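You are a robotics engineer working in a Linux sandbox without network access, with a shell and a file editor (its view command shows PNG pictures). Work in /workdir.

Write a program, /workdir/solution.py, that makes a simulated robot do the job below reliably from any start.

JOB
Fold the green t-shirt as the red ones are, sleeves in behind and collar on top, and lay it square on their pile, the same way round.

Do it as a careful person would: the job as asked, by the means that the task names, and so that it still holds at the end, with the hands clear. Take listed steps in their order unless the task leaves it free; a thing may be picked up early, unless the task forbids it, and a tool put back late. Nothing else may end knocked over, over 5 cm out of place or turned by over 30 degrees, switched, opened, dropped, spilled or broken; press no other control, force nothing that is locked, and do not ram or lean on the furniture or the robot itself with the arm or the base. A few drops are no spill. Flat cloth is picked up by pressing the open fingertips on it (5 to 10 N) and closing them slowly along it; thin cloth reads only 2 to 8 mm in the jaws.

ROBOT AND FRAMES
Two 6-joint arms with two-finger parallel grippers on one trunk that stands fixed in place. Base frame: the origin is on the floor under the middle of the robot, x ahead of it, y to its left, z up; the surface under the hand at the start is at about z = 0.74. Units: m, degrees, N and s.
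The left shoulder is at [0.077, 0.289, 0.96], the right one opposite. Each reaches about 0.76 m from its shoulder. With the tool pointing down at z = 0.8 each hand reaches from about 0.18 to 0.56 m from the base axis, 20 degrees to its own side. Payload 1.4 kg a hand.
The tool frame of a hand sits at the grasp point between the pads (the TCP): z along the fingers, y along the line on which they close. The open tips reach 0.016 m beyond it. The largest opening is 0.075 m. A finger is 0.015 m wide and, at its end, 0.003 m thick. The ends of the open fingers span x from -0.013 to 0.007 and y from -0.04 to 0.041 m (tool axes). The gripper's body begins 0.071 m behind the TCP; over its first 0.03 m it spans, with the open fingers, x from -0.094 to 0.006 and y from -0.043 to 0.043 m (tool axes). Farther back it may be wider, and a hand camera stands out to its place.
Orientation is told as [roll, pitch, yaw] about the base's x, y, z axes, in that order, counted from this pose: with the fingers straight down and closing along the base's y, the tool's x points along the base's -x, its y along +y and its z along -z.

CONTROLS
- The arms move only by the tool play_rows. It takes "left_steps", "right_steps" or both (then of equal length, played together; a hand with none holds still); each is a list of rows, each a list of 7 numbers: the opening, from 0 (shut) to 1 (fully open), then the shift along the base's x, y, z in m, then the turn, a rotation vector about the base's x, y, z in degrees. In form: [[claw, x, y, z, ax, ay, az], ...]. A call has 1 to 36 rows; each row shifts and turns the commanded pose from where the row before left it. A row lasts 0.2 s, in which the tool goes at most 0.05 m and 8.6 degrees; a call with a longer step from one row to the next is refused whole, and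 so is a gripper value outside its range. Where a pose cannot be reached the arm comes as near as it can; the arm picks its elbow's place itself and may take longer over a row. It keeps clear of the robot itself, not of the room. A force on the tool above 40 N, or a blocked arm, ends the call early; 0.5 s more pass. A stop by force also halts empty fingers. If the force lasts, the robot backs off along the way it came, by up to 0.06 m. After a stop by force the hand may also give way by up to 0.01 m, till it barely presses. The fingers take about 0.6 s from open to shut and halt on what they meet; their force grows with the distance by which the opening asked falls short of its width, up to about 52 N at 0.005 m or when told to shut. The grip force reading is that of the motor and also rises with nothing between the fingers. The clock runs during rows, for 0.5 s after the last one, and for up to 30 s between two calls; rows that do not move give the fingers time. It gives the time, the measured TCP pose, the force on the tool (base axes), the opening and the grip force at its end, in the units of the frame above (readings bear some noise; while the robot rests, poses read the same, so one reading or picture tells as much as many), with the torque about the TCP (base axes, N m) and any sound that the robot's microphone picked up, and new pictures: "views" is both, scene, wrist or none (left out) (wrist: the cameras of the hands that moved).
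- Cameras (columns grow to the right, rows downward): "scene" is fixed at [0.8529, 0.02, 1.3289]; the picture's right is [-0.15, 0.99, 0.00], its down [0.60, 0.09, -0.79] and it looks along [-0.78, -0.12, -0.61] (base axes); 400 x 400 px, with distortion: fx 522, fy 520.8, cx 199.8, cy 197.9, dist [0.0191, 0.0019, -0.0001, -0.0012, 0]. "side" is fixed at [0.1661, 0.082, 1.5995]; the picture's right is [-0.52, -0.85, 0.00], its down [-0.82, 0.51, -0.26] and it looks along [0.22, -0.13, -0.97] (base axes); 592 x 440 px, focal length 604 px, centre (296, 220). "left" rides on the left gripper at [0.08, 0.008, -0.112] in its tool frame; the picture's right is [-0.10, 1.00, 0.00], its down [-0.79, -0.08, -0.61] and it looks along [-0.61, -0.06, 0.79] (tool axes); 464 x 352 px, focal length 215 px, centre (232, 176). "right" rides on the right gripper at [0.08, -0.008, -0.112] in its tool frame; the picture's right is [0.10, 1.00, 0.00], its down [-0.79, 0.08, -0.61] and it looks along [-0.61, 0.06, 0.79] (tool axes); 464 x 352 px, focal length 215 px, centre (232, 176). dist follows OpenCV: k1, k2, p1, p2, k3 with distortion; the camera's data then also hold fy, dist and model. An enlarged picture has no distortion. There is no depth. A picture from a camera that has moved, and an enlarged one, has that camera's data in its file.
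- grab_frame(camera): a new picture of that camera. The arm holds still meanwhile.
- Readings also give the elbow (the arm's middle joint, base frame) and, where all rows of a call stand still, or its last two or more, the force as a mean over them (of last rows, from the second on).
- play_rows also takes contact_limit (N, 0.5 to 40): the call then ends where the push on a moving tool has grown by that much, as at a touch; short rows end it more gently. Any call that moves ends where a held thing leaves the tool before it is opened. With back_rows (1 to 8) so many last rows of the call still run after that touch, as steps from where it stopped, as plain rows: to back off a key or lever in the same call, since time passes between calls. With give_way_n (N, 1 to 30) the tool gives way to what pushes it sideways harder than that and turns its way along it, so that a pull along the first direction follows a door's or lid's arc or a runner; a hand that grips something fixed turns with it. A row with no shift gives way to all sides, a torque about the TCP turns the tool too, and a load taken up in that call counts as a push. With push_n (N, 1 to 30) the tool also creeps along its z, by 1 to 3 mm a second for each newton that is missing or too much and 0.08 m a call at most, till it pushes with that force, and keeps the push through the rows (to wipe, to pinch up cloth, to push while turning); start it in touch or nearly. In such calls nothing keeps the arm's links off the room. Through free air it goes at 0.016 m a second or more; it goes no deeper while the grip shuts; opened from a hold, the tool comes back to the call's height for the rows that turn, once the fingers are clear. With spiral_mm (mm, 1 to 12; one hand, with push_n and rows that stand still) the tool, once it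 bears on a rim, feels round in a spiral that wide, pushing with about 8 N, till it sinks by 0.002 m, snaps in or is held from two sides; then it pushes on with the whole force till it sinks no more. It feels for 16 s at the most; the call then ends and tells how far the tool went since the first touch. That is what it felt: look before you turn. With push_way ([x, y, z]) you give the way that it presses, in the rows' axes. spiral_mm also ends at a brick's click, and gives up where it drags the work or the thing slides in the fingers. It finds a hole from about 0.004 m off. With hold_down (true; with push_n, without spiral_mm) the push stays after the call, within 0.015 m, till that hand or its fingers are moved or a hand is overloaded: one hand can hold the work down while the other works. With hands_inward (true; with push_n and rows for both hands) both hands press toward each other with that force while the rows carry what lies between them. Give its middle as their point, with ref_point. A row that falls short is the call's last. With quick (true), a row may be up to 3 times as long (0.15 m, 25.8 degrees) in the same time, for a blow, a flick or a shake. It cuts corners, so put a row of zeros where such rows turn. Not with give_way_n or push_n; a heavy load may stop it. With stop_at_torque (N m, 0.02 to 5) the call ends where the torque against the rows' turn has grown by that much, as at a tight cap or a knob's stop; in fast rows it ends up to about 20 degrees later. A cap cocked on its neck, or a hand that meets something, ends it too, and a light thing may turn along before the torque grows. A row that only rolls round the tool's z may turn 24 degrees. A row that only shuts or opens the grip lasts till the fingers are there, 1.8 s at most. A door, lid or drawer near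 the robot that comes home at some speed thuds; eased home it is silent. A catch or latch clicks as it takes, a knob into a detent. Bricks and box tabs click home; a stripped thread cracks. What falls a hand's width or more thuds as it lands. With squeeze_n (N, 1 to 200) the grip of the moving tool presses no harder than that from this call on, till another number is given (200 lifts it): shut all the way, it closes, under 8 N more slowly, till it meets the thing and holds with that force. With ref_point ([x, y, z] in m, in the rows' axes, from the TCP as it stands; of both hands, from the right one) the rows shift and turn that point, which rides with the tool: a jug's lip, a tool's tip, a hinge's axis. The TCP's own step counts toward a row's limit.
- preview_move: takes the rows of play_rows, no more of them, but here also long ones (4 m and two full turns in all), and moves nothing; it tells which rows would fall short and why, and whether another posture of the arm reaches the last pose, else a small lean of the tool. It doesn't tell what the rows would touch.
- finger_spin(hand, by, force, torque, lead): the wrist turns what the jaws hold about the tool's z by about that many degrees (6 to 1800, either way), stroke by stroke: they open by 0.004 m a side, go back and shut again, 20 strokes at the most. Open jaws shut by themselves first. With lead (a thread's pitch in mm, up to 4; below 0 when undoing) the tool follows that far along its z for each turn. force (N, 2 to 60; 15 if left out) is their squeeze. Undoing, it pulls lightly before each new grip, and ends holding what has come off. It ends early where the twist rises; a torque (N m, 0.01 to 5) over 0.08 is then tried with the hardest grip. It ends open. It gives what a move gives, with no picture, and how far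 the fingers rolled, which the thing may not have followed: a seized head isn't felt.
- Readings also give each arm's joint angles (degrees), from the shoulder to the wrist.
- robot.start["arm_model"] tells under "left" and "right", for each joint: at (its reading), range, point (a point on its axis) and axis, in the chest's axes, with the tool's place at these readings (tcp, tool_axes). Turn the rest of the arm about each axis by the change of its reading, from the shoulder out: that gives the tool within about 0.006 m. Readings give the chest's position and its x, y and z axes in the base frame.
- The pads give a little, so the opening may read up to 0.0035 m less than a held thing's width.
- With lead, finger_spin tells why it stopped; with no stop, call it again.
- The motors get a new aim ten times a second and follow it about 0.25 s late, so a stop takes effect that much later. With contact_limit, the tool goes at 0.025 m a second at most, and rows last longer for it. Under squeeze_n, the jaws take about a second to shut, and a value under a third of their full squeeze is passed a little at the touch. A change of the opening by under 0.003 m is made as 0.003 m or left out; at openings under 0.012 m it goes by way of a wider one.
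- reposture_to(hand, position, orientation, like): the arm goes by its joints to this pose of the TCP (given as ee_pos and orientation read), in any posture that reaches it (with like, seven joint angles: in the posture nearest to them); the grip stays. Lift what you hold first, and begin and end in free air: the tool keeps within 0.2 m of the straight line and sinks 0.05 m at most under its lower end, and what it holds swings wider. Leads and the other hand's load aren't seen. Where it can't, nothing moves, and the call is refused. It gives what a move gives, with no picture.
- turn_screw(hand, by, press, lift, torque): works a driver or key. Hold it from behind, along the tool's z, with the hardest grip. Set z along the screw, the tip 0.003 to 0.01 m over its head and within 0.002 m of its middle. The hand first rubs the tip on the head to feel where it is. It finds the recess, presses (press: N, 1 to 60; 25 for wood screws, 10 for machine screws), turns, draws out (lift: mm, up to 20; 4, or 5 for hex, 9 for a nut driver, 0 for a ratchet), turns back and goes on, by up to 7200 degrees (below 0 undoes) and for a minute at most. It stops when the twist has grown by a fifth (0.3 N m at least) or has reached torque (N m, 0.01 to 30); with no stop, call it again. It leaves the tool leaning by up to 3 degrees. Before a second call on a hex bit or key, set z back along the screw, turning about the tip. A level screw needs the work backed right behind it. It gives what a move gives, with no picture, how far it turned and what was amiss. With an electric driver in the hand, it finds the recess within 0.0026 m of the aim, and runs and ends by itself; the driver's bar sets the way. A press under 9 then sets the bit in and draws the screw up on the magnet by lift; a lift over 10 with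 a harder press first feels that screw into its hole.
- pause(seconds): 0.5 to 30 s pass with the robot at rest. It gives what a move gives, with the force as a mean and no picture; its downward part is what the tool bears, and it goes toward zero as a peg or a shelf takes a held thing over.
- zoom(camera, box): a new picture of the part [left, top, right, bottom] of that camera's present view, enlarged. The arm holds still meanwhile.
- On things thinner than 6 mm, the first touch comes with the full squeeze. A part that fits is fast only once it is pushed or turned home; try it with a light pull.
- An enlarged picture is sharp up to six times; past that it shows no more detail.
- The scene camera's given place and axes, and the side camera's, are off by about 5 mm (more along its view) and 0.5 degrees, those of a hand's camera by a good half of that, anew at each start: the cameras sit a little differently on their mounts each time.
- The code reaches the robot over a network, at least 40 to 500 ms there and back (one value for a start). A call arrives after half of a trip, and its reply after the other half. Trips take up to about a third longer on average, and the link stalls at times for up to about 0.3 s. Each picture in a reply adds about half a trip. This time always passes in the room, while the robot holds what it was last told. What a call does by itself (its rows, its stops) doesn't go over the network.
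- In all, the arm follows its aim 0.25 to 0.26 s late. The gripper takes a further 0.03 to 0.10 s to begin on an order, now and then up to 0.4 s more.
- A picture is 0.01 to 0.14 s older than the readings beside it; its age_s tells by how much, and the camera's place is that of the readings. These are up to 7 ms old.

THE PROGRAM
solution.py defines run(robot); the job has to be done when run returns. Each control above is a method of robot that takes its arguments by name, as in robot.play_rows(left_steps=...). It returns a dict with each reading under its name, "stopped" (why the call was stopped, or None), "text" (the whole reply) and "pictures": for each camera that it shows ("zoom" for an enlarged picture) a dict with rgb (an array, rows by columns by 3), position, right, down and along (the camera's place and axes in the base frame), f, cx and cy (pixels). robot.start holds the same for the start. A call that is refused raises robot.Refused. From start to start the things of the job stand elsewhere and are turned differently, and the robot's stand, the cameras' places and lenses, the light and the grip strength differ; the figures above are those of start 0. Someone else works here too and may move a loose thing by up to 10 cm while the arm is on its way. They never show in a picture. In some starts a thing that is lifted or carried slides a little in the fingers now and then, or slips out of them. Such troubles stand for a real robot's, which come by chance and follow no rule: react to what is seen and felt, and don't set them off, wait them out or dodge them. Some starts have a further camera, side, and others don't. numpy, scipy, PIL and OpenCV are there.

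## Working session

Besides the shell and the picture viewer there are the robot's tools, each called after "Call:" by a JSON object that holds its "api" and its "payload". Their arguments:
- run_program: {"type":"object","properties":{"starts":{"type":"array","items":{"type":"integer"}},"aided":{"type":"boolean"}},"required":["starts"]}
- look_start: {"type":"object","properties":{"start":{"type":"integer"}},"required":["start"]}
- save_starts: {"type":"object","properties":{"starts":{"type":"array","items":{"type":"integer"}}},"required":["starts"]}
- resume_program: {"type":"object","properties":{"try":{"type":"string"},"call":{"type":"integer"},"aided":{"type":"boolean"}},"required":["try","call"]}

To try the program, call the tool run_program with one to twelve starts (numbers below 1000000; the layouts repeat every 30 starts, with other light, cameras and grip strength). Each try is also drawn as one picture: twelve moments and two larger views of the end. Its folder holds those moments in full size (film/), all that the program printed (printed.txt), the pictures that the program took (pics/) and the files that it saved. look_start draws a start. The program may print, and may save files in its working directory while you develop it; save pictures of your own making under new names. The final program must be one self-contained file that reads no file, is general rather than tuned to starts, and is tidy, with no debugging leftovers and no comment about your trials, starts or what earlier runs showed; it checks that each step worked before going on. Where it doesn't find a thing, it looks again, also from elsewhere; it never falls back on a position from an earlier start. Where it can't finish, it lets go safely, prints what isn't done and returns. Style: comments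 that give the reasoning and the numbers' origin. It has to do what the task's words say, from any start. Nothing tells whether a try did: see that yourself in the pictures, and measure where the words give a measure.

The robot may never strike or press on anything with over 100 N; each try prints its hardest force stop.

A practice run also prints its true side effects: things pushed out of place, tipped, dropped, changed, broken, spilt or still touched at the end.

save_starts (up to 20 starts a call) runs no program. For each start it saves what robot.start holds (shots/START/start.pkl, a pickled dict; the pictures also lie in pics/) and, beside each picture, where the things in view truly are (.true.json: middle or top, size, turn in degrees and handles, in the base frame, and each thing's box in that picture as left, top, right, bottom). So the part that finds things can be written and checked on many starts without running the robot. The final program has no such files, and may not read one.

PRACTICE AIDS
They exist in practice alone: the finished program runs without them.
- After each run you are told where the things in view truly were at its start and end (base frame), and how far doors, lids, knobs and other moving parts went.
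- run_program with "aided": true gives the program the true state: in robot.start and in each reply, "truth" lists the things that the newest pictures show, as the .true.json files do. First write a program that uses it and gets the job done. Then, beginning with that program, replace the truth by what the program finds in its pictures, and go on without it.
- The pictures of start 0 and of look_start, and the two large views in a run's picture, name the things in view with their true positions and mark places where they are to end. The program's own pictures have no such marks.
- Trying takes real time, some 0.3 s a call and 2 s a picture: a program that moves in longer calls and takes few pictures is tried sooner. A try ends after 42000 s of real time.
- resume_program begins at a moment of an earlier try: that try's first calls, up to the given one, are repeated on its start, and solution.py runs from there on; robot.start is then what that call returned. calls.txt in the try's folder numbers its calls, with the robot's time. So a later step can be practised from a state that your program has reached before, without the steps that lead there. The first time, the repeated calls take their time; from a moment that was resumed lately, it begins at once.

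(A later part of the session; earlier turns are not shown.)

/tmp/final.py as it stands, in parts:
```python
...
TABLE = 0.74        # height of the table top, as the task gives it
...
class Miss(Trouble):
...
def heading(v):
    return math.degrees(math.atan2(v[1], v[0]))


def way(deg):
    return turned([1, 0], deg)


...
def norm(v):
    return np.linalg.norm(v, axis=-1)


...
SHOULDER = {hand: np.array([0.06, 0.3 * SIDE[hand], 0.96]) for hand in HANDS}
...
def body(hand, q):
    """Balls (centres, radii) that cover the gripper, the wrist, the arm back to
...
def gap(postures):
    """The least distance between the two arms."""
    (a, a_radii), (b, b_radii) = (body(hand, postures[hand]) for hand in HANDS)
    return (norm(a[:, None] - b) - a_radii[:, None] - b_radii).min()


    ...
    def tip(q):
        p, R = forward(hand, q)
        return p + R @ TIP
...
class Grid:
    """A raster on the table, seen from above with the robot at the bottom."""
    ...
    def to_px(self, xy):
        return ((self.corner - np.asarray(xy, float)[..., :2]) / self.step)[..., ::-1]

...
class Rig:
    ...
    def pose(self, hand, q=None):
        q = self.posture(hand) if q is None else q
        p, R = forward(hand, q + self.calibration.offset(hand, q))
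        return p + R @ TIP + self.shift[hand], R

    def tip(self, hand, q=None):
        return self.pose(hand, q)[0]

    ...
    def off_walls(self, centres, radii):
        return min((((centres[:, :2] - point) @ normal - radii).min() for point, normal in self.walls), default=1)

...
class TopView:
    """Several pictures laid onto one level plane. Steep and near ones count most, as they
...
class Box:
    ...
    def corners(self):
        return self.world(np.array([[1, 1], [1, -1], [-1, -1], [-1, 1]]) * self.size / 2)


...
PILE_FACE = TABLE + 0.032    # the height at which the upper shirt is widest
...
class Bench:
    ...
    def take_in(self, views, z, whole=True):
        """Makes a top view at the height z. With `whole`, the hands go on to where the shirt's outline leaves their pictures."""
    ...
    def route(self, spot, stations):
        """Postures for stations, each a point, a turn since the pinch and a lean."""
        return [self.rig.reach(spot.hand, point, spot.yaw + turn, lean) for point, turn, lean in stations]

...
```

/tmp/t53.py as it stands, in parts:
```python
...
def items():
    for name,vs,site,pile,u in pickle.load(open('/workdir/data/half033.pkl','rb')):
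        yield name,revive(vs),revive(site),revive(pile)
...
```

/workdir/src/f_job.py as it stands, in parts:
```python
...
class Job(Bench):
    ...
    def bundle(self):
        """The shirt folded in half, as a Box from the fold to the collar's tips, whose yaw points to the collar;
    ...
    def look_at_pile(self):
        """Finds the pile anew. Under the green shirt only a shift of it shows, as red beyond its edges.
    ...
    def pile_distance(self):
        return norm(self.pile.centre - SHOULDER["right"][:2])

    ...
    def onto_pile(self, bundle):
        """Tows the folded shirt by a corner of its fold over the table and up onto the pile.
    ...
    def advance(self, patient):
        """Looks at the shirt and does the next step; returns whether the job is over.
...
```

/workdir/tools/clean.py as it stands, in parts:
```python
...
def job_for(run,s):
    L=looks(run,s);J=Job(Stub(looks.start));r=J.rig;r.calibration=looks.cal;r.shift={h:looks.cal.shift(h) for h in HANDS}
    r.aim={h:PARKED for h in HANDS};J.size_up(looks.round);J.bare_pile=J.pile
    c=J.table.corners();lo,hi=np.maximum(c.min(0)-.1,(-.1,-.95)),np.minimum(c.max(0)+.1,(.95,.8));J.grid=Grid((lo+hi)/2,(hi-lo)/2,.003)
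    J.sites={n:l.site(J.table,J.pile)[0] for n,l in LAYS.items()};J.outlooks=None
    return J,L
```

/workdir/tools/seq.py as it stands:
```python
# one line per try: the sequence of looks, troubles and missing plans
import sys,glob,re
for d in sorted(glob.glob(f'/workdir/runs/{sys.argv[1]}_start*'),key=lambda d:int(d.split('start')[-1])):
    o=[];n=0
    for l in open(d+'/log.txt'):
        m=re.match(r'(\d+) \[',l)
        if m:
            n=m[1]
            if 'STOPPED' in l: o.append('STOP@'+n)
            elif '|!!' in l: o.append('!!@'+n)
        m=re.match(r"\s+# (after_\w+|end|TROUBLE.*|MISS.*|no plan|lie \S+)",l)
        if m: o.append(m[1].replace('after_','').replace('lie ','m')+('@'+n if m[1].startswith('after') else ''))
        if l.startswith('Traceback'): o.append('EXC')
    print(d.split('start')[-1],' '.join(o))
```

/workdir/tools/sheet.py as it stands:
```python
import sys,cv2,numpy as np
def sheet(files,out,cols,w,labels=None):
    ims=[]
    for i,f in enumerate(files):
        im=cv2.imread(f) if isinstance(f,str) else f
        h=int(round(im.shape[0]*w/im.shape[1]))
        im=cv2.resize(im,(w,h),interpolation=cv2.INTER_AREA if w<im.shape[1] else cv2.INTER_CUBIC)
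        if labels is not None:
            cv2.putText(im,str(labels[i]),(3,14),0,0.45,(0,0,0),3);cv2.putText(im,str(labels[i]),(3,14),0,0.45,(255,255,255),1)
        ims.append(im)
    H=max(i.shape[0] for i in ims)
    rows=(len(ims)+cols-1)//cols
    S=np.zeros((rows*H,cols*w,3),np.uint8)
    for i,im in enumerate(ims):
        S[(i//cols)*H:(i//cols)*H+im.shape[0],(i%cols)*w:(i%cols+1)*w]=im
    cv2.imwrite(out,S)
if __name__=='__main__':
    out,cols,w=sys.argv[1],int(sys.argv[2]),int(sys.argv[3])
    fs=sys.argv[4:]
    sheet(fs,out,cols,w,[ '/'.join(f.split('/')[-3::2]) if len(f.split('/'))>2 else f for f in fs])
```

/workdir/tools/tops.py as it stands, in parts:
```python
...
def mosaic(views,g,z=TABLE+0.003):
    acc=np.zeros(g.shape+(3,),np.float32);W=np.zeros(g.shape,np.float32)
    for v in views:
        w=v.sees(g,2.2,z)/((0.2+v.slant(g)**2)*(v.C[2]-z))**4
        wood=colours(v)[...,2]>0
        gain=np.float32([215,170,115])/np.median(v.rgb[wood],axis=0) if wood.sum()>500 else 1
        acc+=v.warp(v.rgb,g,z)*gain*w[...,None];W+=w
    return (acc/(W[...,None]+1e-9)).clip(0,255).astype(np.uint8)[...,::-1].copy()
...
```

View /workdir/v/a.png

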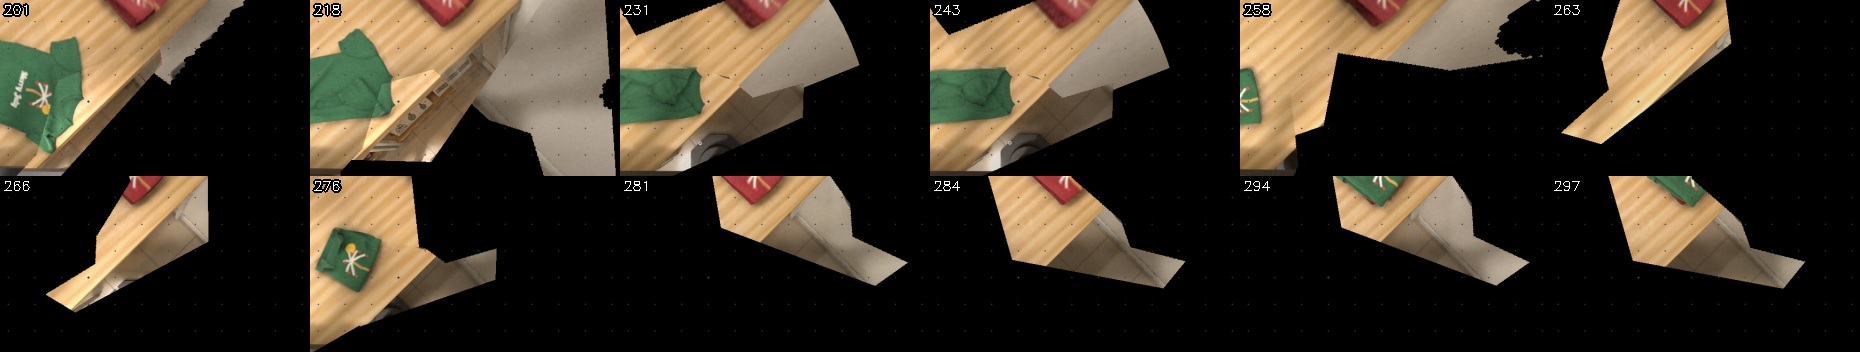

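```bash
cd /workdir; sed -n '/def tow_path/,/def hitch_grip/p' src/f_job.py; cat > /tmp/t94.py <<'E'
exec(open('/workdir/tools/clean.py').read())
class Stop(Exception): pass
J,L=job_for('033','325');D=dict(L)
J.views_of=lambda xy,h: D[281]+D.get(284,[])
J.look_at_pile();print(vars(J.pile),J.pile_distance(), heading(J.pile.centre-SHOULDER['right'][:2]))
J.history=['over','half','across'];J.top=TopView(D[276],J.grid,TABLE+.015);b=J.bundle();print(vars(b))
pickle.dump(dict(pile=vars(J.pile),b=vars(b),table=vars(J.table),walls=J.rig.walls,x=J.rig.calibration.x),open('/workdir/data/l25.pkl','wb'))
out={}
def pinch(sp): out['sp']=sp['right']
def carry(sp,st,v): out['st']=st['right'];out['q']=J.route(sp['right'],st['right']);raise Stop
J.pinch,J.carry=pinch,carry
try: J.onto_pile(b)
except Stop: pass
g=Grid((.62,0),(.33,.4),.0009);im=mosaic(D[276]+D[294]+D[297],g,PILE_FACE);P=lambda p:np.round(g.to_px(p)).astype(np.int32)
cv2.polylines(im,[P(J.pile.corners())],True,(255,0,255),1);cv2.polylines(im,[P(b.corners())],True,(255,255,0),1)
pts=np.array([s[0] for s in out['st']]);cv2.polylines(im,[P(pts[:,:2])],False,(0,255,255),2)
for r in (.66,.75,.775): cv2.polylines(im,[P(np.array([SHOULDER['right'][:2]+r*way(a) for a in range(-10,80)]))],False,(200,200,200),1)
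for s,q in zip(out['st'],out['q']):
    p,R=J.rig.pose('right',q);print(s[0],round(norm(s[0][:2]-SHOULDER['right'][:2]),3),round(s[1]),q.round(),'tilt',round(math.degrees(math.acos(-R[2,2]))))
cv2.imwrite('/workdir/v/a.png',im)
E
python3 /tmp/t94.py
```

```text
    def tow_path(self, bundle, hitch, straight):
        """Places and turns of the hitch that bring the folded shirt square onto the pile, the last part
        `straight`; a figure for how hard that way is on the cloth and the arm; and its sharpest pull to the side."""
        # Over a long way cloth gives in its plane, and swings into line as a trailer of half the length would.
        rod, line = 0.088, heading(hitch - axle_for(hitch))
        # The hand trails its aim and the cloth stretches, so that the aim lies a little beyond the pile's place; at a
        # far pile, where the hand lies flat, 2 cm. There the way can't swing out enough, and ends in a hook of 15 degrees.
        beyond, hook = ((0.013, -0.02), 15) if self.pile_distance() > 0.65 else ((-0.003, -0.01), 0)
        # The longer the way, the farther the cloth swings round: by 3.5 degrees for 20 cm.
        yaw = self.pile.yaw - hook + np.interp(norm(self.pile.centre - bundle.centre), [0.56, 0.76], [-2.5, 1])
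        axle, first, last = hitch - rod * way(line), way(bundle.yaw + line), way(yaw + line)
        end = self.pile.world(SEAT + beyond + hitch) - rod * last
        a, b, t = bundle.world(axle), end - straight * last, np.linspace(0, 1, 80)[:, None]
        curves = []
        for ahead, behind in itertools.product((0.03, 0.06, 0.1, 0.15, 0.2, 0.3, 0.4), repeat=2):
            p, q = a + ahead * first, b - behind * last
            track = (1 - t)**3 * a + 3 * t * (1 - t) * ((1 - t) * p + t * q) + t**3 * b
            facing = unit((1 - t)**2 * (p - a) + 2 * t * (1 - t) * (q - p) + t * t * (b - q))
            steer = math.degrees(math.atan(rod * (norm(np.diff(facing, axis=0)) / norm(np.diff(track, axis=0))).max()))
            places = np.vstack([track + rod * facing, end + rod * last])
            # A gentle curve is best, unless it leads more than 0.68 m from the shoulder, where the hand lies flat.
            curves.append((steer + 400 * max(0, norm(places - SHOULDER["right"][:2]).max() - 0.68), steer, places, facing))
        effort, steer, places, facing = min(curves, key=lambda curve: curve[0])
        # The arm ends at 0.76 m, and has to cut across what lies beyond.
        out = places - SHOULDER["right"][:2]
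        places = places - unit(out) * (norm(out) - 0.75).clip(0)[:, None]
        turns = [wrap(heading(v) - heading(first)) for v in (*facing, last)]
        gone = np.r_[0, np.cumsum(norm(np.diff(places, axis=0)))]
        stops = np.linspace(0, gone[-1], max(4, math.ceil(gone[-1] / 0.03)) + 1)
        places = np.array([np.interp(stops, gone, x) for x in places.T]).T
        return places, np.interp(stops, gone, turns), effort - 130 * straight, steer

    def hitch_grip(self, bundle, hitch, stray=15):
{'centre': array([ 0.793, -0.161]), 'yaw': 45.00001907348633, 'size': array([0.211, 0.185])} 0.7464264426335241 10.750135368191872
{'centre': array([0.486, 0.204]), 'yaw': np.float64(64.31497878470236), 'size': array([0.229, 0.192])}
[0.51  0.079 0.755] 0.589 0 [37. 75. 33. 48. 89. 40.] tilt 21
[0.536 0.066 0.765] 0.601 14 [36. 73. 36. 43. 89. 25.] tilt 26
[0.564 0.057 0.765] 0.617 26 [35. 73. 38. 36. 90. 11.] tilt 31
[0.591 0.05  0.765] 0.636 36 [33. 75. 34. 33. 90. -0.] tilt 35
[0.619 0.041 0.765] 0.655 44 [32. 75. 36. 26. 91. -9.] tilt 40
[0.646 0.033 0.774] 0.674 49 [ 31.  76.  37.  21.  91. -16.] tilt 45
[0.673 0.023 0.789] 0.693 52 [ 29.  76.  35.  16.  91. -21.] tilt 50
[0.7   0.014 0.805] 0.713 55 [ 28.  76.  36.   9.  92. -25.] tilt 56
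[0.727 0.003 0.825] 0.733 56 [ 26.  78.  34.   5.  92. -28.] tilt 62
[ 0.752 -0.01   0.845] 0.75 57 [ 25.  78.  35.  -4.  92. -31.] tilt 69
[ 0.762 -0.037  0.845] 0.75 57 [ 23.  78.  35.  -4.  92. -33.] tilt 69
[ 0.772 -0.064  0.845] 0.75 55 [ 21.  77.  36.  -4.  92. -33.] tilt 69
[ 0.78  -0.092  0.845] 0.75 52 [ 18.  78.  33.  -2.  92. -32.] tilt 68
[ 0.788 -0.119  0.845] 0.75 46 [ 16.  78.  33.  -2.  92. -28.] tilt 68
[ 0.794 -0.147  0.845] 0.75 37 [ 13.  77.  36.  -4.  92. -22.] tilt 69
[ 0.8   -0.176  0.845] 0.75 25 [ 11.  77.  36.  -4.  91. -12.] tilt 69
[ 0.804 -0.204  0.845] 0.75 7 [ 7. 78. 34. -2. 90.  3.] tilt 68
[ 0.807 -0.233  0.845] 0.75 -17 [ 4. 78. 34. -1. 89. 25.] tilt 67
[ 0.808 -0.261  0.844] 0.749 -37 [ 1. 78. 34.  1. 88. 41.] tilt 65
[ 0.804 -0.29   0.838] 0.744 -37 [-2. 78. 33.  4. 88. 39.] tilt 63
```

View /workdir/v/a.png

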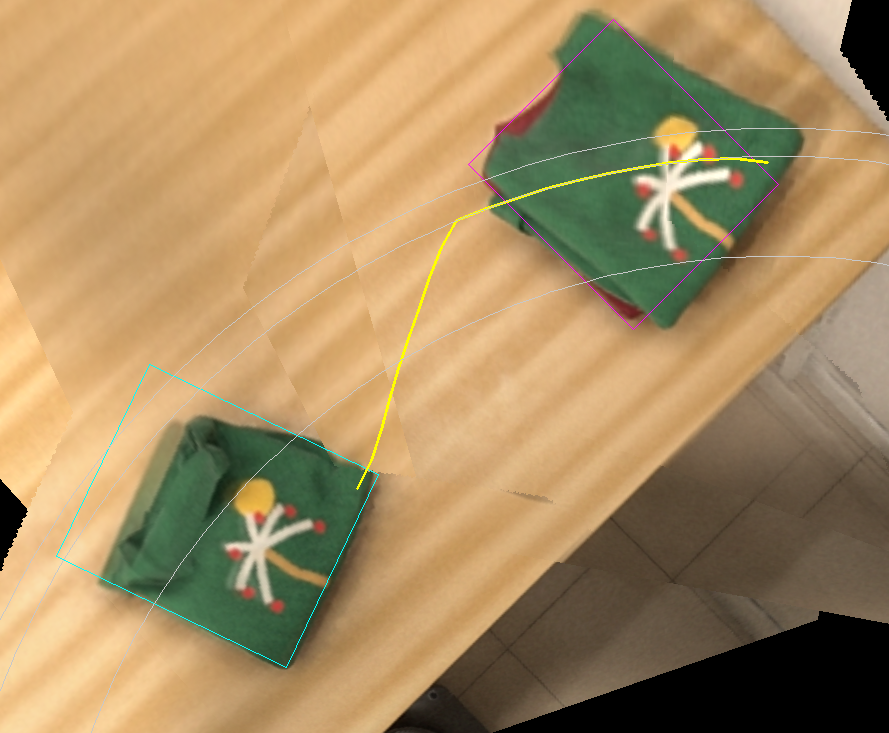

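```bash
cd /workdir; ls exp; cat exp/e17.py; cat tools/dev.py; grep -l -i "resume" exp/*; sed -n '255,300p' runs/033_start325/calls.txt | cut -c1-150
```

```text
e1.py
e10.py
e11.py
e12.py
e13.py
e14.py
e15.py
e16.py
e17.py
e18.py
e19.py
e2.py
e3.py
e4.py
e5.py
e6.py
e7.py
e8.py
e9.py
e9t.py
def overdue(job):
    last=job.history[-1] if job.history else ''
    return time.time()-_T0>(6600 if last in ('over','strip','half') else 4800) and last not in ('pile','nudge') or time.time()-_T0>7200
run=guarded(run)


# ======================= development harness (not part of the final program)
import time, pickle, os, traceback
cv2.setNumThreads(1)
np.set_printoptions(precision=3, suppress=True, linewidth=200)
_T0 = time.time()
_N = [0]
def log(*a):
    with open('log.txt', 'a') as f: print(*a, file=f)
def _plain(v):
    if isinstance(v, dict): return {k: _plain(x) for k, x in v.items()}
    if isinstance(v, (list, tuple)): return [_plain(x) for x in v]
    if type(v).__module__ in ('numpy', 'builtins') : return v
    return {'__cls__': type(v).__name__, **{k: _plain(x) for k, x in vars(v).items() if k not in ('robot', 'xy', 'reply')}}
def trace(tag, *a, **data):
    log('   #', tag, *a)
    if data:
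        with open(f'tr_{_N[0]:03d}_{tag}.pkl', 'wb') as f: pickle.dump(_plain(dict(data, truth=_TR[0], call=_N[0])), f)
_TR = [None];_RED = {}
class Recorder:
    def __init__(s, robot): s._r = robot; s.start = robot.start; s.Refused = robot.Refused; s._truth(robot.start)
    def _truth(s, r):
        for t in r.get('truth') or []:
            if 'red' in t['name']:
                k, now = round(t['centre'][2], 2) > 0.76, (t['centre'][:2], t['yaw'])
                if _RED.get(k) != now: _RED[k] = now; log('   R', 'top' if k else 'low', *now)
            if 'green' in t['name'] and t != _TR[0]:
                _TR[0] = t; log('   T', {k: t.get(k) for k in ('own_corners', 'neck', 'top_z')})
    def __getattr__(s, name):
        def call(**kw):
            r = getattr(s._r, name)(**kw); _N[0] += 1
            o = f"{_N[0]} [{r.get('time', 0):.1f}|{time.time()-_T0:.0f}] {name}"
            if name == 'play_rows':
                for h in HANDS:
                    if h + '_steps' in kw: o += f" {h[0]}{len(kw[h+'_steps'])}:{np.array(r[h+'_ee_pos'])} F{r[h+'_ft_force']} w{r[h+'_gripper_width']}"
            for k, v in r.items():
                if k not in ('stopped', 'text', 'time', 'pictures', 'truth', 'chest position', 'chest axes', 'arm_model', 'stops so far', 'taken') and not k.startswith(('left_', 'right_')) and 'joints allow' not in k: o += f' |!! {k}: {v}'
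            if r.get('stopped'): o += ' STOPPED'
            log(o); s._truth(r)
            return r
        return call

def snap(rig,tag,cams=('scene','side')):
    for c in cams:
        if c in rig.robot.start['pictures']:
            cv2.imwrite(f's_{_N[0]:03d}_{tag}_{c}.jpg',rig.robot.grab_frame(camera=c)['pictures'][c]['rgb'][...,::-1])
def variant(robot):
    p=robot.start['left_ee_pos']
    m=re.search(r'start(\d+)',os.getcwd())
    return int(m.group(1)) if m else int(round(abs(p[0])*1e4+abs(p[1])*1e4))
def guarded(f):
    def run(robot):
        try: f(Recorder(robot))
        except Exception as e:
            log(traceback.format_exc());print('EXC',repr(e)[:80])
    return run
255 266.5 s grab_frame
256 266.7 s grab_frame
257 270.4 s play_rows
258 277.6 s play_rows
259 279.7 s play_rows
260 281.3 s play_rows
261 281.4 s grab_frame
262 281.6 s grab_frame
263 282.9 s play_rows
264 283.0 s grab_frame
265 283.2 s grab_frame
266 284.7 s play_rows
267 285.9 s play_rows
268 287.2 s reposture_to
269 288.4 s reposture_to
```

```bash
cd /workdir; python3 tools/seq.py 032; python3 tools/land.py 032 2>&1 | head -60; cat tools/land.py
```

```text
256 start@88 m0.32 spread@116 m0.66 hem@137 m1.1 side@156 m0.79 over@170 m0.58 no plan side@190 m0.83 over@205 m0.86 no plan no plan strip@219 strip@233 no plan half@254 no plan across@268 pile@282 nudge@291 m0.32 MISS the fingers missed the cloth nudge@299 m0.33 TROUBLE the shirt's other end can't be taken spread@323 m0.23 spread@351 m0.63 sleeves@366 m0.81 hem@387 m0.92 side@406 m1.16 over@422 m0.83 no plan no plan MISS the cloth isn't where it was seen over@431 m0.64 no plan MISS the cloth isn't where it was seen over@441 m0.86 no plan no plan strip@455 strip@469 no plan no plan no plan no plan no plan half@486 no plan across@500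 pile@515 nudge@524 nudge@534 nudge@543
267 start@92 m0.27 spread@118 m0.69 hem@133 m0.96 side@147 m1.12 over@163 m0.92 strip@180 no plan no plan no plan MISS the fingers missed the cloth strip@192 no plan half@209 pile@225 STOP@226 TROUBLE an arm was held up on its way STOP@229 nudge@236 m0.38 spread@263 m0.33 spread@289 m0.42 hem@303 m0.46 no plan no plan spread@330 m0.44 sleeves@345 m0.47 no plan hem@360 m0.85 no plan no plan
272 start@93 m0.28 spread@122 m0.65 hem@144 m0.81 side@159 m1.04 over@177 m0.89 strip@199 no plan no plan no plan half@216 pile@234
280 start@92 m0.27 spread@118 m0.72 no plan spread@145 m0.34 spread@172 m0.46 no plan hem@186 m0.43 no plan no plan no plan spread@213 m0.81 sleeves@232 m0.81 hem@247 m0.53 side@267 m0.78 over@284 m0.5 no plan no plan no plan over@295 m0.5 side@316 m0.52 spread@348 m0.76 no plan no plan no plan spread@359 m0.69 no plan no plan sleeves@375 m0.79
286 start@88 m0.3 spread@117 m0.67 no plan no plan spread@133 m0.67 hem@153 m1.01 no plan no plan no plan no plan hem@173 m0.94 side@188 m1.26 over@209 m0.89 no plan no plan strip@223 strip@237 no plan no plan no plan no plan half@254 no plan across@268 pile@282 nudge@291 nudge@300 nudge@309 m0.33 TROUBLE the shirt's other end can't be taken spread@336 m0.29 spread@367 m0.59 no plan no plan spread@395 m0.67 no plan no plan sleeves@411 m0.77 hem@433 m1.09 no plan no plan side@447 m1.31 no plan no plan no plan no plan side@459 m1.2 !!@471
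340 start@92 m0.27 spread@118 m0.64 sleeves@132 m0.62 hem@152 m0.48 no plan spread@177 m0.73 side@198 m0.71 over@215 m0.55 no plan hem@234 m0.52 no plan no plan spread@260 m0.94 no plan side@281 m0.99 side@303 m0.86 over@319 m0.74 no plan no plan no plan strip@333 no plan no plan half@350 m0.34 spread@376 m0.27 !!@399
346 start@88 m0.28 spread@116 m0.63 hem@137 m0.95 side@151 m1.24 over@166 m0.86 no plan no plan strip@180 strip@194 no plan no plan no plan no plan no plan half@211 no plan across@225 pile@239
370 start@92 m0.28 TROUBLE the shirt's other end can't be taken !!@107 spread@114 m0.35 TROUBLE the shirt's other end can't be taken !!@129 spread@136 m0.33 spread@168 m0.67 no plan no plan sleeves@184 m0.7 hem@199 m0.57 no plan no plan spread@224 m0.36 spread@250 m0.36 TROUBLE the shirt's other end can't be taken !!@265 spread@272 m0.3 TROUBLE the shirt's other end can't be taken !!@287 spread@294 m0.37 spread@325 m0.36 no plan no plan spread@336 m0.33 !!@359
376 start@88 m0.27 spread@121 m0.63 hem@141 m0.91 side@155 m1.05 over@171 m0.82 no plan no plan strip@185 strip@199 no plan no plan no plan no plan no plan half@220 no plan across@234 pile@248 nudge@257 MISS the fingers missed the cloth nudge@265 MISS the fingers missed the cloth nudge@273 nudge@282 m0.33 MISS the fingers missed the cloth nudge@290 m0.34 TROUBLE the shirt's other end can't be taken spread@309 m0.23 MISS the fingers missed the cloth spread@319 m0.22 spread@355 m0.43 no plan spread@388 m0.4 no plan
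400 start@92 m0.3 spread@118 m0.79 no plan no plan no plan spread@129 m0.66 sleeves@143 m0.64 no plan side@163 m0.83 no plan hem@178 m0.84 no plan side@194 m1.08 side@215 m1.02 over@233 m0.62 no plan no plan MISS the cloth isn't where it was seen over@241 m0.7 no plan no plan no plan over@252 m0.61 side@272 m0.82 over@288 m0.68 no plan no plan over@300 m0.59 side@321 m0.86 over@337 m0.75 no plan no plan no plan over@348 m0.66 side@369 m0.73 over@386 m0.72 no plan no plan no plan strip@400 no plan strip@414 no plan no plan no plan no plan no plan no plan no plan no plan m0.47 side@433 m0.44 hem@449 m0.4 no plan spread@475 m0.41 no plan
406 start@88 m0.28 spread@116 m0.64 no plan no plan spread@133 m0.62 hem@153 m1.0 side@168 m1.11 over@183 m0.76 no plan no plan strip@197 strip@211 no plan no plan no plan no plan no plan half@228 no plan m0.39 MISS the cloth isn't where it was seen half@239 no plan across@254 pile@268 nudge@277
436 start@88 m0.27 spread@117 m0.65 hem@133 m1.03 side@152 m1.15 over@167 m0.87 no plan no plan strip@181 no plan no plan no plan no plan no plan half@198 no plan across@212 pile@226 nudge@235
032  272 L2  v2 strip 0.426 0.171 half 0.191 | u +0.003 v -0.012 yaw  -1.2 size 0.207 0.183 fold +0.008 collar -0.014 askew 0.016 out 0.005 chest -0.042 -0.022 | neck 0.091 -0.005 hem 0.091 -0.017
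032  376 L16 v1 strip 0.412 0.182 half 0.188 | u +0.021 v -0.003 yaw  +7.2 size 0.219 0.198 fold +0.020 collar +0.010 askew 0.033 out 0.005 chest -0.040 -0.003 | neck 0.106 +0.040 hem 0.099 +0.015
032  286 L16 v1 strip 0.414 0.182 half 0.180 | u +0.013 v -0.010 yaw  +3.7 size 0.214 0.185 fold +0.014 collar -0.001 askew 0.020 out 0.006 chest -0.036 -0.015 | neck 0.103 -0.005 hem 0.083 -0.010
032  406 L16 v1 strip 0.412 0.178 half 0.181 | u +0.018 v -0.011 yaw  +3.9 size 0.222 0.191 fold +0.015 collar +0.009 askew 0.022 out 0.003 chest -0.031 -0.016 | neck 0.109 -0.025 hem 0.085 -0.016
032  436 L16 v1 strip 0.413 0.185 half 0.181 | u +0.009 v -0.004 yaw  +8.4 size 0.215 0.191 fold +0.010 collar -0.004 askew 0.025 out 0.009 chest -0.038 -0.015 | neck 0.099 -0.000 hem 0.086 -0.020
032  346 L16 v1 strip 0.410 0.181 half 0.179 | u +0.017 v -0.013 yaw  +0.1 size 0.215 0.195 fold +0.018 collar +0.004 askew 0.018 out 0.005 chest -0.035 -0.021 | neck 0.112 -0.005 hem 0.091 +0.011
032  256 L16 v1 strip 0.408 0.179 half 0.175 | u +0.012 v -0.000 yaw +13.8 size 0.211 0.180 fold +0.015 collar -0.003 askew 0.039 out 0.008 chest -0.031 -0.016 | neck 0.097 +0.028 hem 0.049 +0.018
032  256 L16 v1 strip 0.413 0.179 half 0.199 | u +0.016 v -0.022 yaw  +4.7 size 0.205 0.187 fold +0.022 collar -0.002 askew 0.030 out 0.006 chest -0.040 -0.015 | neck 0.092 +0.009 hem 0.090 +0.010
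032  267 L27 v0 strip 0.418 0.185 half 0.193 | u -0.010 v -0.007 yaw  -0.0 size 0.207 0.190 fold -0.005 collar -0.027 askew 0.027 out 0.007 chest -0.039 -0.011 | neck 0.079 -0.007 hem 0.083 -0.022
# first landing and end of each try: size, ends' errors, truth of neck and hem in the pile's frame. usage: land.py RUN...
import sys,glob,re,numpy as np
np.set_printoptions(precision=3,suppress=True,linewidth=200)
num=lambda s:[float(x) for x in re.findall(r'-?\d+\.\d*(?:e-?\d+)?|-?\d+',s.replace('float64',''))]
for run in sys.argv[1:]:
  for d in sorted(glob.glob(f'/workdir/runs/{run}_start*'),key=lambda d:int(d.split('start')[-1])%30):
    n=int(d.split('start')[-1]);last=None;T=R=None;strip=half=None
    for l in open(d+'/log.txt'):
        if l.startswith('   T'): T=num(l)
        if l.startswith('   R top'): R=num(l)
        m=re.match(r'   # after_(\w+)',l)
        if m: prev,last=last,m[1]
        if l.startswith('   # box'):
            v=num(l)
            if last=='strip': strip=v
            if last=='half': half=v
        if l.startswith('   # lies') and last=='pile' and prev!='pile' and R:
            v=num(l);a=np.radians(R[2]+90);M=np.array([[np.cos(a),np.sin(a)],[-np.sin(a),np.cos(a)]]);P=(np.array(T[:15]).reshape(5,3)[:,:2]-R[:2])@M.T
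            print(run,f'{n:4d} L{n%30:<2d} v{n%3} strip {strip[3]:.3f} {strip[4]:.3f} half {half[3]:.3f} | u {v[0]:+.3f} v {v[1]:+.3f} yaw {v[2]:+5.1f} size {v[3]:.3f} {v[4]:.3f} fold {v[0]-v[3]/2+.1085:+.3f} collar {v[0]+v[3]/2-.1205:+.3f} askew {v[5]:.3f} out {v[6]:.3f} chest {v[8]:+.3f} {v[9]:+.3f} | neck {P[4,0]:.3f} {P[4,1]:+.3f} hem {P[:2,0].mean():.3f} {P[:2,1].mean():+.3f}')
```

```bash
cd /workdir; grep -n -B14 -A14 STOPPED runs/032_start267/log.txt | cut -c1-260 | head -70; ls runs/033_start326; cat runs/033_start326/printed.txt; wc -l runs/033_start326/calls.txt; tail -60 runs/033_start326/calls.txt | paste - - - 
```

```text
338-220 [0.0|3362] grab_frame
339-221 [325.2|3403] play_rows r7:[ 0.319 -0.839  0.934] F[-4.3, 11.0, -4.3] w0.0451
340-   T {'own_corners': [[0.544, -0.717, 0.79], [0.542, -0.787, 0.796], [0.378, -0.747, 0.798], [0.457, -0.758, 0.787]], 'neck': [0.539, -0.737, 0.788], 'top_z': 0.826}
341-222 [327.4|3405] play_rows r6:[ 0.208 -0.703  1.248] F[-1.9, -6.4, 6.7] w0.0299
342-223 [0.0|3406] grab_frame
343-224 [0.0|3407] grab_frame
344-   # moving right 2.662358
345-225 [0.0|3407] grab_frame
346-   # pile {'centre': array([ 0.452, -0.722]), 'yaw': 0.0, 'size': array([0.208, 0.184])}
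347-   # after_pile 1 0.0381
348-   # box [ 0.436 -0.729] -0.0 [0.195 0.19 ] out 0.008 in 0.006 creases 0.0
349-   # lies [-0.01  -0.007] -0.0 [0.207 0.19 ] askew 0.027 out 0.007 fill 0.97 chest [-0.039 -0.011] creases 0.0
350-   # fault isn't square on the pile
351-   # nudge [0.039 0.083] [0.012 0.012] expect [-0.001  0.007] -2.4
352:226 [333.0|3410] play_rows r10:[ 0.468 -0.669  0.893] F[-9.7, 9.9, -3.2] w0.0451 |!! stopped in row 10 (right hand): the arm was blocked; the commanded pose is now the measured one STOPPED
353-   # TROUBLE an arm was held up on its way
354-227 [334.6|3411] play_rows l3:[0.245 0.453 1.046] F[-0.8, -1.4, -3.4] w0.0449 r3:[ 0.47  -0.673  0.908] F[-3.5, 3.0, -0.8] w0.0451
355-228 [336.1|3412] play_rows l3:[0.245 0.453 1.046] F[-1.3, -0.7, -1.3] w0.0449 r3:[ 0.469 -0.672  0.915] F[-13.1, 12.5, -5.4] w0.0451
356:229 [337.2|3413] reposture_to |!! stopped (right hand): the force on the tool passed its limit at 40 N (the readings are from after the stop); the commanded pose is now the measured one STOPPED
357-   # reset left [-34.7   0.5  -2.2   1.9  -0.2   0.4]
358-230 [339.1|3415] reposture_to
359-   # reset right [-0.1  1.1 -0.7  1.5 -0.5 -0.4]
360-231 [341.3|3416] play_rows r6:[ 0.432 -0.551  1.209] F[-3.5, 0.7, -4.0] w0.0299
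361-232 [0.0|3417] grab_frame
362-233 [0.0|3418] grab_frame
363-234 [344.2|3419] play_rows r3:[ 0.453 -0.657  1.142] F[-1.4, 1.0, -0.9] w0.0299
364-235 [0.0|3420] grab_frame
365-236 [0.0|3420] grab_frame
366-   # pile {'centre': array([ 0.452, -0.722]), 'yaw': 0.0, 'size': array([0.208, 0.184])}
367-   # after_nudge 2 0.039
368-   # box [ 0.439 -0.73 ] -0.3 [0.199 0.192] out 0.008 in 0.006 creases 0.2
369-   # lies [-0.008 -0.008] -0.3 [0.209 0.192] askew 0.025 out 0.006 fill 0.97 chest [-0.041 -0.011] creases 0.2
370-   # fault isn't square on the pile
cal.npy
calls.txt
film
film.png
pics
printed.txt
solution.py
256 runs/033_start326/calls.txt
197 221.2 s grab_frame	198 224.3 s play_rows	199 224.5 s grab_frame
200 224.8 s grab_frame	201 225.1 s grab_frame	202 225.4 s grab_frame
203 225.7 s grab_frame	204 226.0 s grab_frame	205 226.3 s grab_frame
206 226.7 s grab_frame	207 226.9 s grab_frame	208 230.8 s play_rows
209 233.1 s play_rows	210 234.2 s play_rows	211 237.6 s play_rows
212 239.7 s play_rows	213 241.9 s play_rows	214 242.1 s grab_frame
215 242.4 s grab_frame	216 242.7 s grab_frame	217 243.0 s grab_frame
218 246.3 s play_rows	219 246.5 s grab_frame	220 246.8 s grab_frame
221 247.3 s grab_frame	222 247.6 s grab_frame	223 251.5 s play_rows
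224 254.8 s play_rows	225 257.6 s play_rows	226 260.4 s play_rows
227 260.6 s grab_frame	228 260.9 s grab_frame	229 261.2 s grab_frame
230 261.5 s grab_frame	231 264.5 s play_rows	232 264.7 s grab_frame
233 265.0 s grab_frame	234 265.3 s grab_frame	235 265.6 s grab_frame
236 269.4 s play_rows	237 274.2 s play_rows	238 275.9 s play_rows
239 278.9 s play_rows	240 279.0 s grab_frame	241 279.4 s grab_frame
242 279.6 s grab_frame	243 279.9 s grab_frame	244 281.6 s play_rows
245 281.8 s grab_frame	246 282.1 s grab_frame	247 285.3 s play_rows
248 285.5 s grab_frame	249 285.8 s grab_frame	250 289.7 s play_rows
251 297.6 s play_rows	252 299.3 s play_rows	253 301.4 s play_rows
254 304.4 s play_rows	255 304.6 s grab_frame	256 304.9 s grab_frame
```

```bash
cd /workdir; grep -n -B6 -A3 reposture runs/033_start326/calls.txt | tail -40 | paste - - - -; sed -n '1,20p' runs/032_start267/log.txt | cut -c1-200 | head -5; grep -n "# room" runs/032_start267/log.txt; ls runs/032_start267/film runs/033_start326/film; ls runs/032_start267 | grep -E "_2[0-3][0-9]_"
```

```text
1:1 1.1 s reposture_to	2:2 2.2 s reposture_to	3-3 3.5 s play_rows	4-4 3.7 s grab_frame
5-5 4.0 s grab_frame	--	112-112 105.4 s grab_frame	113-113 105.7 s grab_frame
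114-114 106.0 s grab_frame	115-115 110.9 s play_rows	116-116 112.2 s play_rows	117-117 113.2 s play_rows
118:118 114.7 s reposture_to	119:119 116.4 s reposture_to	120-120 119.0 s play_rows	121-121 119.2 s grab_frame
122-122 119.5 s grab_frame			
   T {'own_corners': [[0.497, -0.265, 0.742], [0.491, -0.306, 0.742], [0.535, -0.409, 0.741], [0.453, -0.282, 0.751]], 'neck': [0.502, -0.258, 0.743], 'top_z': 0.816}
   # HOOK 25
1 [1.3|2] reposture_to
   # reset left [-0.1  0.2 -0.1 -0.1  0.2  0.2]
2 [2.8|3] reposture_to
86:   # room 1208 {'left': array([0.006, 0.007, 0.003]), 'right': array([ 0.023,  0.003, -0.006])} {'centre': array([ 0.636, -0.372]), 'yaw': np.float64(0.0), 'size': array([0.8  , 1.112])} {'centre': array([ 0.45 , -0.716]), 'yaw': 0.0, 'size': array([0.208, 0.188])}
runs/032_start267/film:
00_0s.png
01_22s.png
02_56s.png
03_81s.png
04_105s.png
05_153s.png
06_196s.png
07_270s.png
08_318s.png
09_405s.png
10_559s.png
11_600s.png

runs/033_start326/film:
00_0s.png
01_17s.png
02_39s.png
03_55s.png
04_76s.png
05_95s.png
06_119s.png
07_143s.png
08_175s.png
09_207s.png
10_260s.png
11_305s.png
s_200_fold_side.jpg
s_201_fold_left.jpg
s_202_fold_right.jpg
s_218_tow_side.jpg
s_219_tow_right.jpg
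tr_209_after_half.pkl
tr_212_pile.pkl
tr_215_hover.pkl
tr_225_after_pile.pkl
tr_225_pile.pkl
tr_236_after_nudge.pkl
tr_236_pile.pkl
tr_239_hover.pkl
```

```bash
cd /workdir; sed -n '100,122p' runs/033_start326/calls.txt | paste - - - -; ls runs/033_start326/pics | sed -n '95,125p' | grep png | paste - - - - -; python3 - <<'E'
import sys;sys.path.insert(0,'/workdir/tools')
import cv2,glob
from sheet import sheet
fs=['runs/033_start326/film/05_95s.png','runs/033_start326/film/06_119s.png','runs/032_start267/film/08_318s.png','runs/032_start267/film/09_405s.png','runs/032_start267/s_218_tow_side.jpg','runs/032_start267/s_219_tow_right.jpg']
sheet([cv2.imread(f) for f in fs],'v/a.png',3,600,[f[-22:] for f in fs])
E
```

```text
100 84.4 s grab_frame	101 87.3 s play_rows	102 87.5 s grab_frame	103 87.9 s grab_frame
104 91.7 s play_rows	105 94.8 s play_rows	106 95.7 s play_rows	107 96.6 s play_rows
108 100.0 s play_rows	109 102.1 s play_rows	110 104.9 s play_rows	111 105.1 s grab_frame
112 105.4 s grab_frame	113 105.7 s grab_frame	114 106.0 s grab_frame	115 110.9 s play_rows
116 112.2 s play_rows	117 113.2 s play_rows	118 114.7 s reposture_to	119 116.4 s reposture_to
120 119.0 s play_rows	121 119.2 s grab_frame	122 119.5 s grab_frame	
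062_right.png	065_left.png	066_left.png	067_right.png	068_right.png
070_left.png	071_left.png	072_right.png	073_right.png	076_left.png
077_left.png	078_right.png	079_right.png	080_scene.png	081_side.png
```

View /workdir/v/a.png

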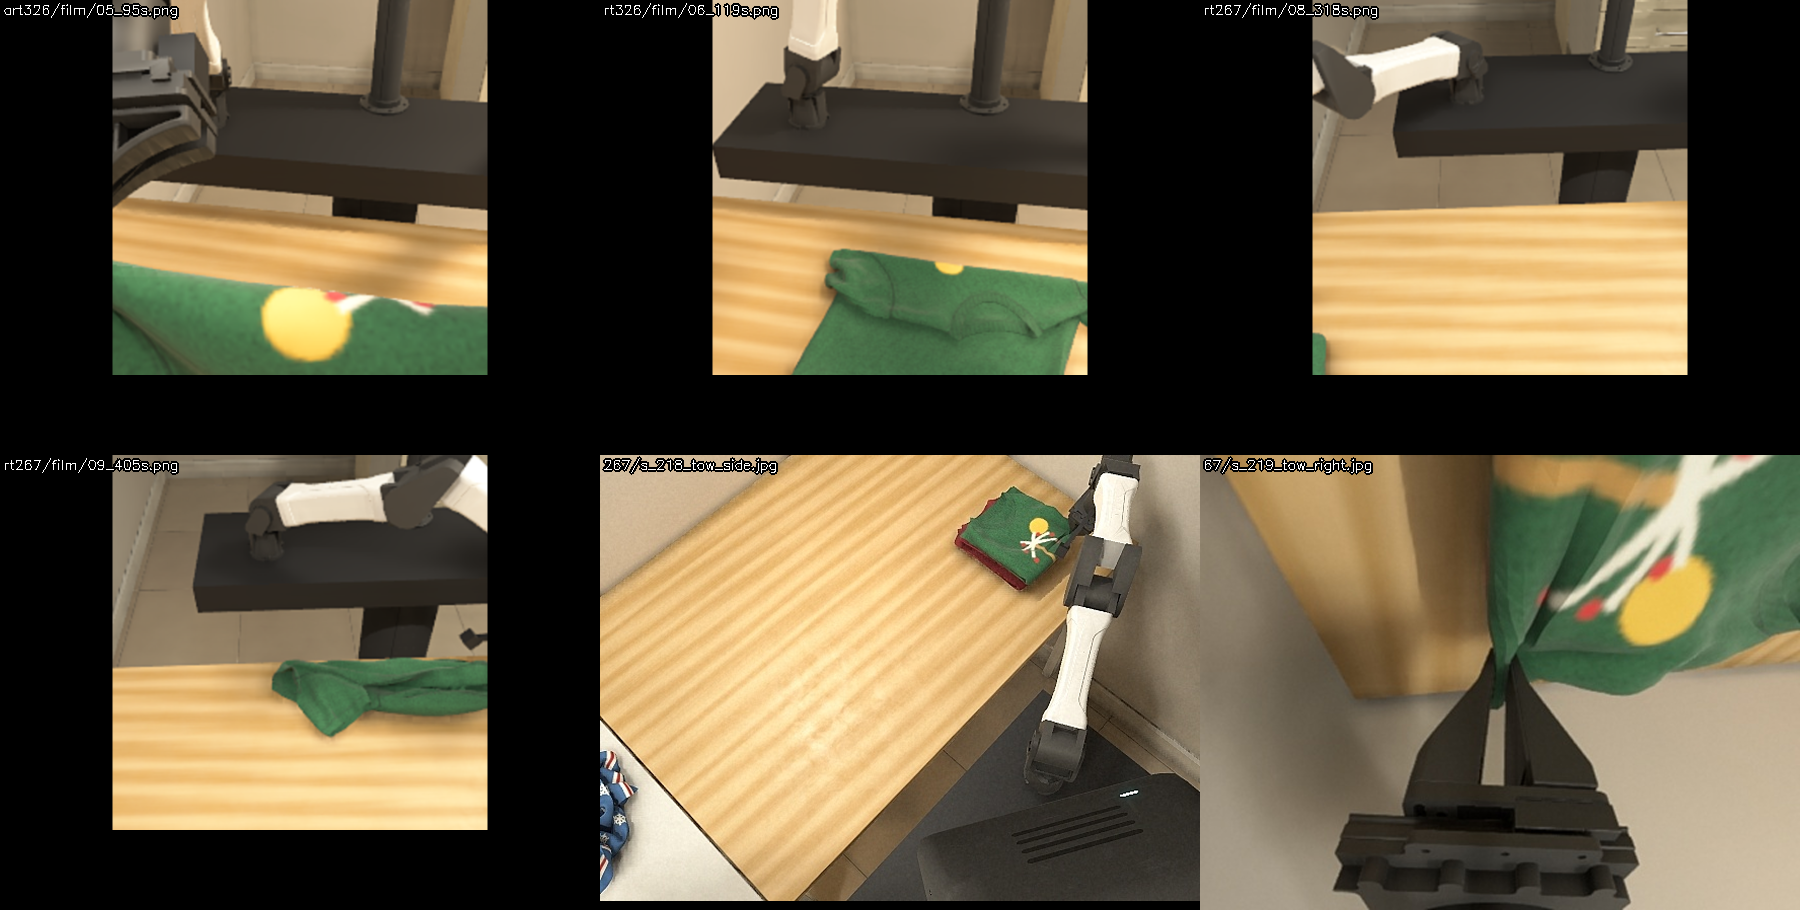

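```bash
cd /workdir; for f in $(grep -l STOPPED runs/02[3-9]_*/log.txt runs/03*/log.txt); do echo "== $f"; grep -B4 STOPPED $f | grep -v "^   T" | grep -v "^   R" | cut -c1-230; done | head -120
```

```text
== runs/024_start112/log.txt
   # hover {'right': (array([-0.002,  0.004]), np.float64(0.03602121076225978))} {'right': array([-0.002, -0.   , -0.004])}
92 [75.3|188] play_rows r15:[ 0.375 -0.146  0.758] F[0.1, -0.4, 11.1] w0.0032
   # pinched {'right': (array([ 0.372, -0.143,  0.744]), array([ 0.369, -0.144]), 70, 0.0, 0.0032)}
93 [77.5|245] play_rows r10:[ 0.448 -0.028  1.022] F[-6.1, -4.4, -4.0] w0.003 |!! stopped in row 7 (right hand): the force on the tool passed its limit at 91 N (the readings are from after the stop); the commanded pose is now the 
== runs/027_start40/log.txt
   # hover {'right': (array([-0.   ,  0.002]), np.float64(0.03280980854001492))} {'right': array([-0.001, -0.002, -0.005])}
98 [91.9|292] play_rows r15:[ 0.318 -0.4    0.757] F[1.1, -0.2, 12.5] w0.0066
   # pinched {'right': (array([ 0.316, -0.4  ,  0.743]), array([ 0.315, -0.396]), 17, 0.0, 0.0066)}
99 [93.8|372] play_rows r14:[ 0.376 -0.347  0.895] F[-0.6, 0.0, -0.5] w0.0031 |!! stopped in row 6 (right hand): the force on the tool passed its limit at 77 N (the readings are from after the stop); the commanded pose is now the 
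== runs/027_start85/log.txt
   # stretch 0.495 0.476 [0.0014, 0.0036]
297 [325.4|4058] play_rows l1:[0.802 0.411 1.111] F[13.5, 1.9, 1.3] w0.0014 r1:[ 0.719 -0.073  1.117] F[0.6, 2.2, -1.0] w0.0036
   # stretch 0.525 0.496 [0.0014, 0.0036]
298 [328.3|4165] play_rows l14:[0.654 0.448 0.939] F[0.4, -0.6, 0.5] w0.0 r14:[ 0.58  -0.038  0.944] F[0.5, -0.5, -0.2] w0.0034 |!! stopped in row 7 (left hand): the held thing left the tool; the commanded pose is now the measured
== runs/029_start180/log.txt
   # hover {'right': (array([ 0.004, -0.006]), np.float64(0.02601502892716645))} {'right': array([0.003, 0.001, 0.002])}
236 [252.8|2997] play_rows r15:[ 0.468 -0.354  0.802] F[-0.5, 0.7, 10.9] w0.0022
   # pinched {'right': (array([ 0.463, -0.352,  0.786]), array([ 0.464, -0.352]), 62, 0.0, 0.0022)}
237 [256.3|3058] play_rows r21:[ 0.492 -0.119  1.043] F[0.0, -0.2, -0.2] w0.0008 |!! stopped in row 12 (right hand): the held thing left the tool; the commanded pose is now the measured one STOPPED
== runs/032_start267/log.txt
   # box [ 0.436 -0.729] -0.0 [0.195 0.19 ] out 0.008 in 0.006 creases 0.0
   # lies [-0.01  -0.007] -0.0 [0.207 0.19 ] askew 0.027 out 0.007 fill 0.97 chest [-0.039 -0.011] creases 0.0
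   # fault isn't square on the pile
   # nudge [0.039 0.083] [0.012 0.012] expect [-0.001  0.007] -2.4
226 [333.0|3410] play_rows r10:[ 0.468 -0.669  0.893] F[-9.7, 9.9, -3.2] w0.0451 |!! stopped in row 10 (right hand): the arm was blocked; the commanded pose is now the measured one STOPPED
   # TROUBLE an arm was held up on its way
227 [334.6|3411] play_rows l3:[0.245 0.453 1.046] F[-0.8, -1.4, -3.4] w0.0449 r3:[ 0.47  -0.673  0.908] F[-3.5, 3.0, -0.8] w0.0451
228 [336.1|3412] play_rows l3:[0.245 0.453 1.046] F[-1.3, -0.7, -1.3] w0.0449 r3:[ 0.469 -0.672  0.915] F[-13.1, 12.5, -5.4] w0.0451
229 [337.2|3413] reposture_to |!! stopped (right hand): the force on the tool passed its limit at 40 N (the readings are from after the stop); the commanded pose is now the measured one STOPPED
```

```bash
cd /workdir; cat > /tmp/t95.py <<'E'
exec(open('/workdir/tools/clean.py').read())
class Stop(Exception): pass
J,L=job_for('033','326');D=dict(L);print(list(D))
vs=D[111]+D.get(113,[]);print([(v.camera,v.q.round()) for v in vs])
J.history=['start','spread'];J.rig.aim={v.camera:v.q for v in vs}
J.survey=lambda: J.take_in(vs,TABLE+.003,whole=False)
def trace(tag,*a,**k): print('#',tag,*a)
def play(post,grips=None):
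    for h,P in post.items():
        print(h)
        for q in P: print('   ',q.round(),J.rig.tip(h,q), round(J.rig.off_walls(*body(h,q)),3))
    print([round(gap(dict(zip(post,qq))),3) for qq in zip(*post.values())])
    raise Stop
J.rig.play=play
try: J.advance(True)
except Stop: pass
E
python3 /tmp/t95.py
```

```text
[84, 95, 101, 109, 112, 116, 127, 130, 140, 147, 150, 159, 164, 175, 180, 191, 196, 202, 207, 223, 228, 244, 250, 259, 264, 273, 278, 281, 289]Traceback (most recent call last):
  File "/tmp/t95.py", line 4, in <module>
    vs=D[111]+D.get(113,[]);print([(v.camera,v.q.round()) for v in vs])
       ~^^^^^
KeyError: 111
```

```bash
cd /workdir; cat runs/033_start326/pics/127_*.json | head -c 700; echo; python3 - <<'E'
import glob,os
P=sorted(int(os.path.basename(f).split('_')[0]) for f in glob.glob('/workdir/runs/033_start326/pics/*.png'));P=[p for p in P if p>0]
C=[int(l.split()[0]) for l in open('/workdir/runs/033_start326/calls.txt') if 'grab' in l]
print(len(P),len(C));print([(c,p) for c,p in zip(C,P) if 100<c<130])
E
```

```text
{"position": [0.2856, 0.2499, 1.3534], "right": [-0.7981, -0.2091, -0.5652], "down": [-0.2093, 0.9756, -0.0654], "along": [0.5652, 0.0661, -0.8223], "f": 214.6, "cx": 232.0, "cy": 176.0, "age_s": 0.037}
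163 163
[(102, 116), (103, 117), (111, 127), (112, 128), (113, 130), (114, 131), (121, 140), (122, 141), (123, 142), (124, 143), (125, 144), (126, 145), (128, 147), (129, 148)]
```

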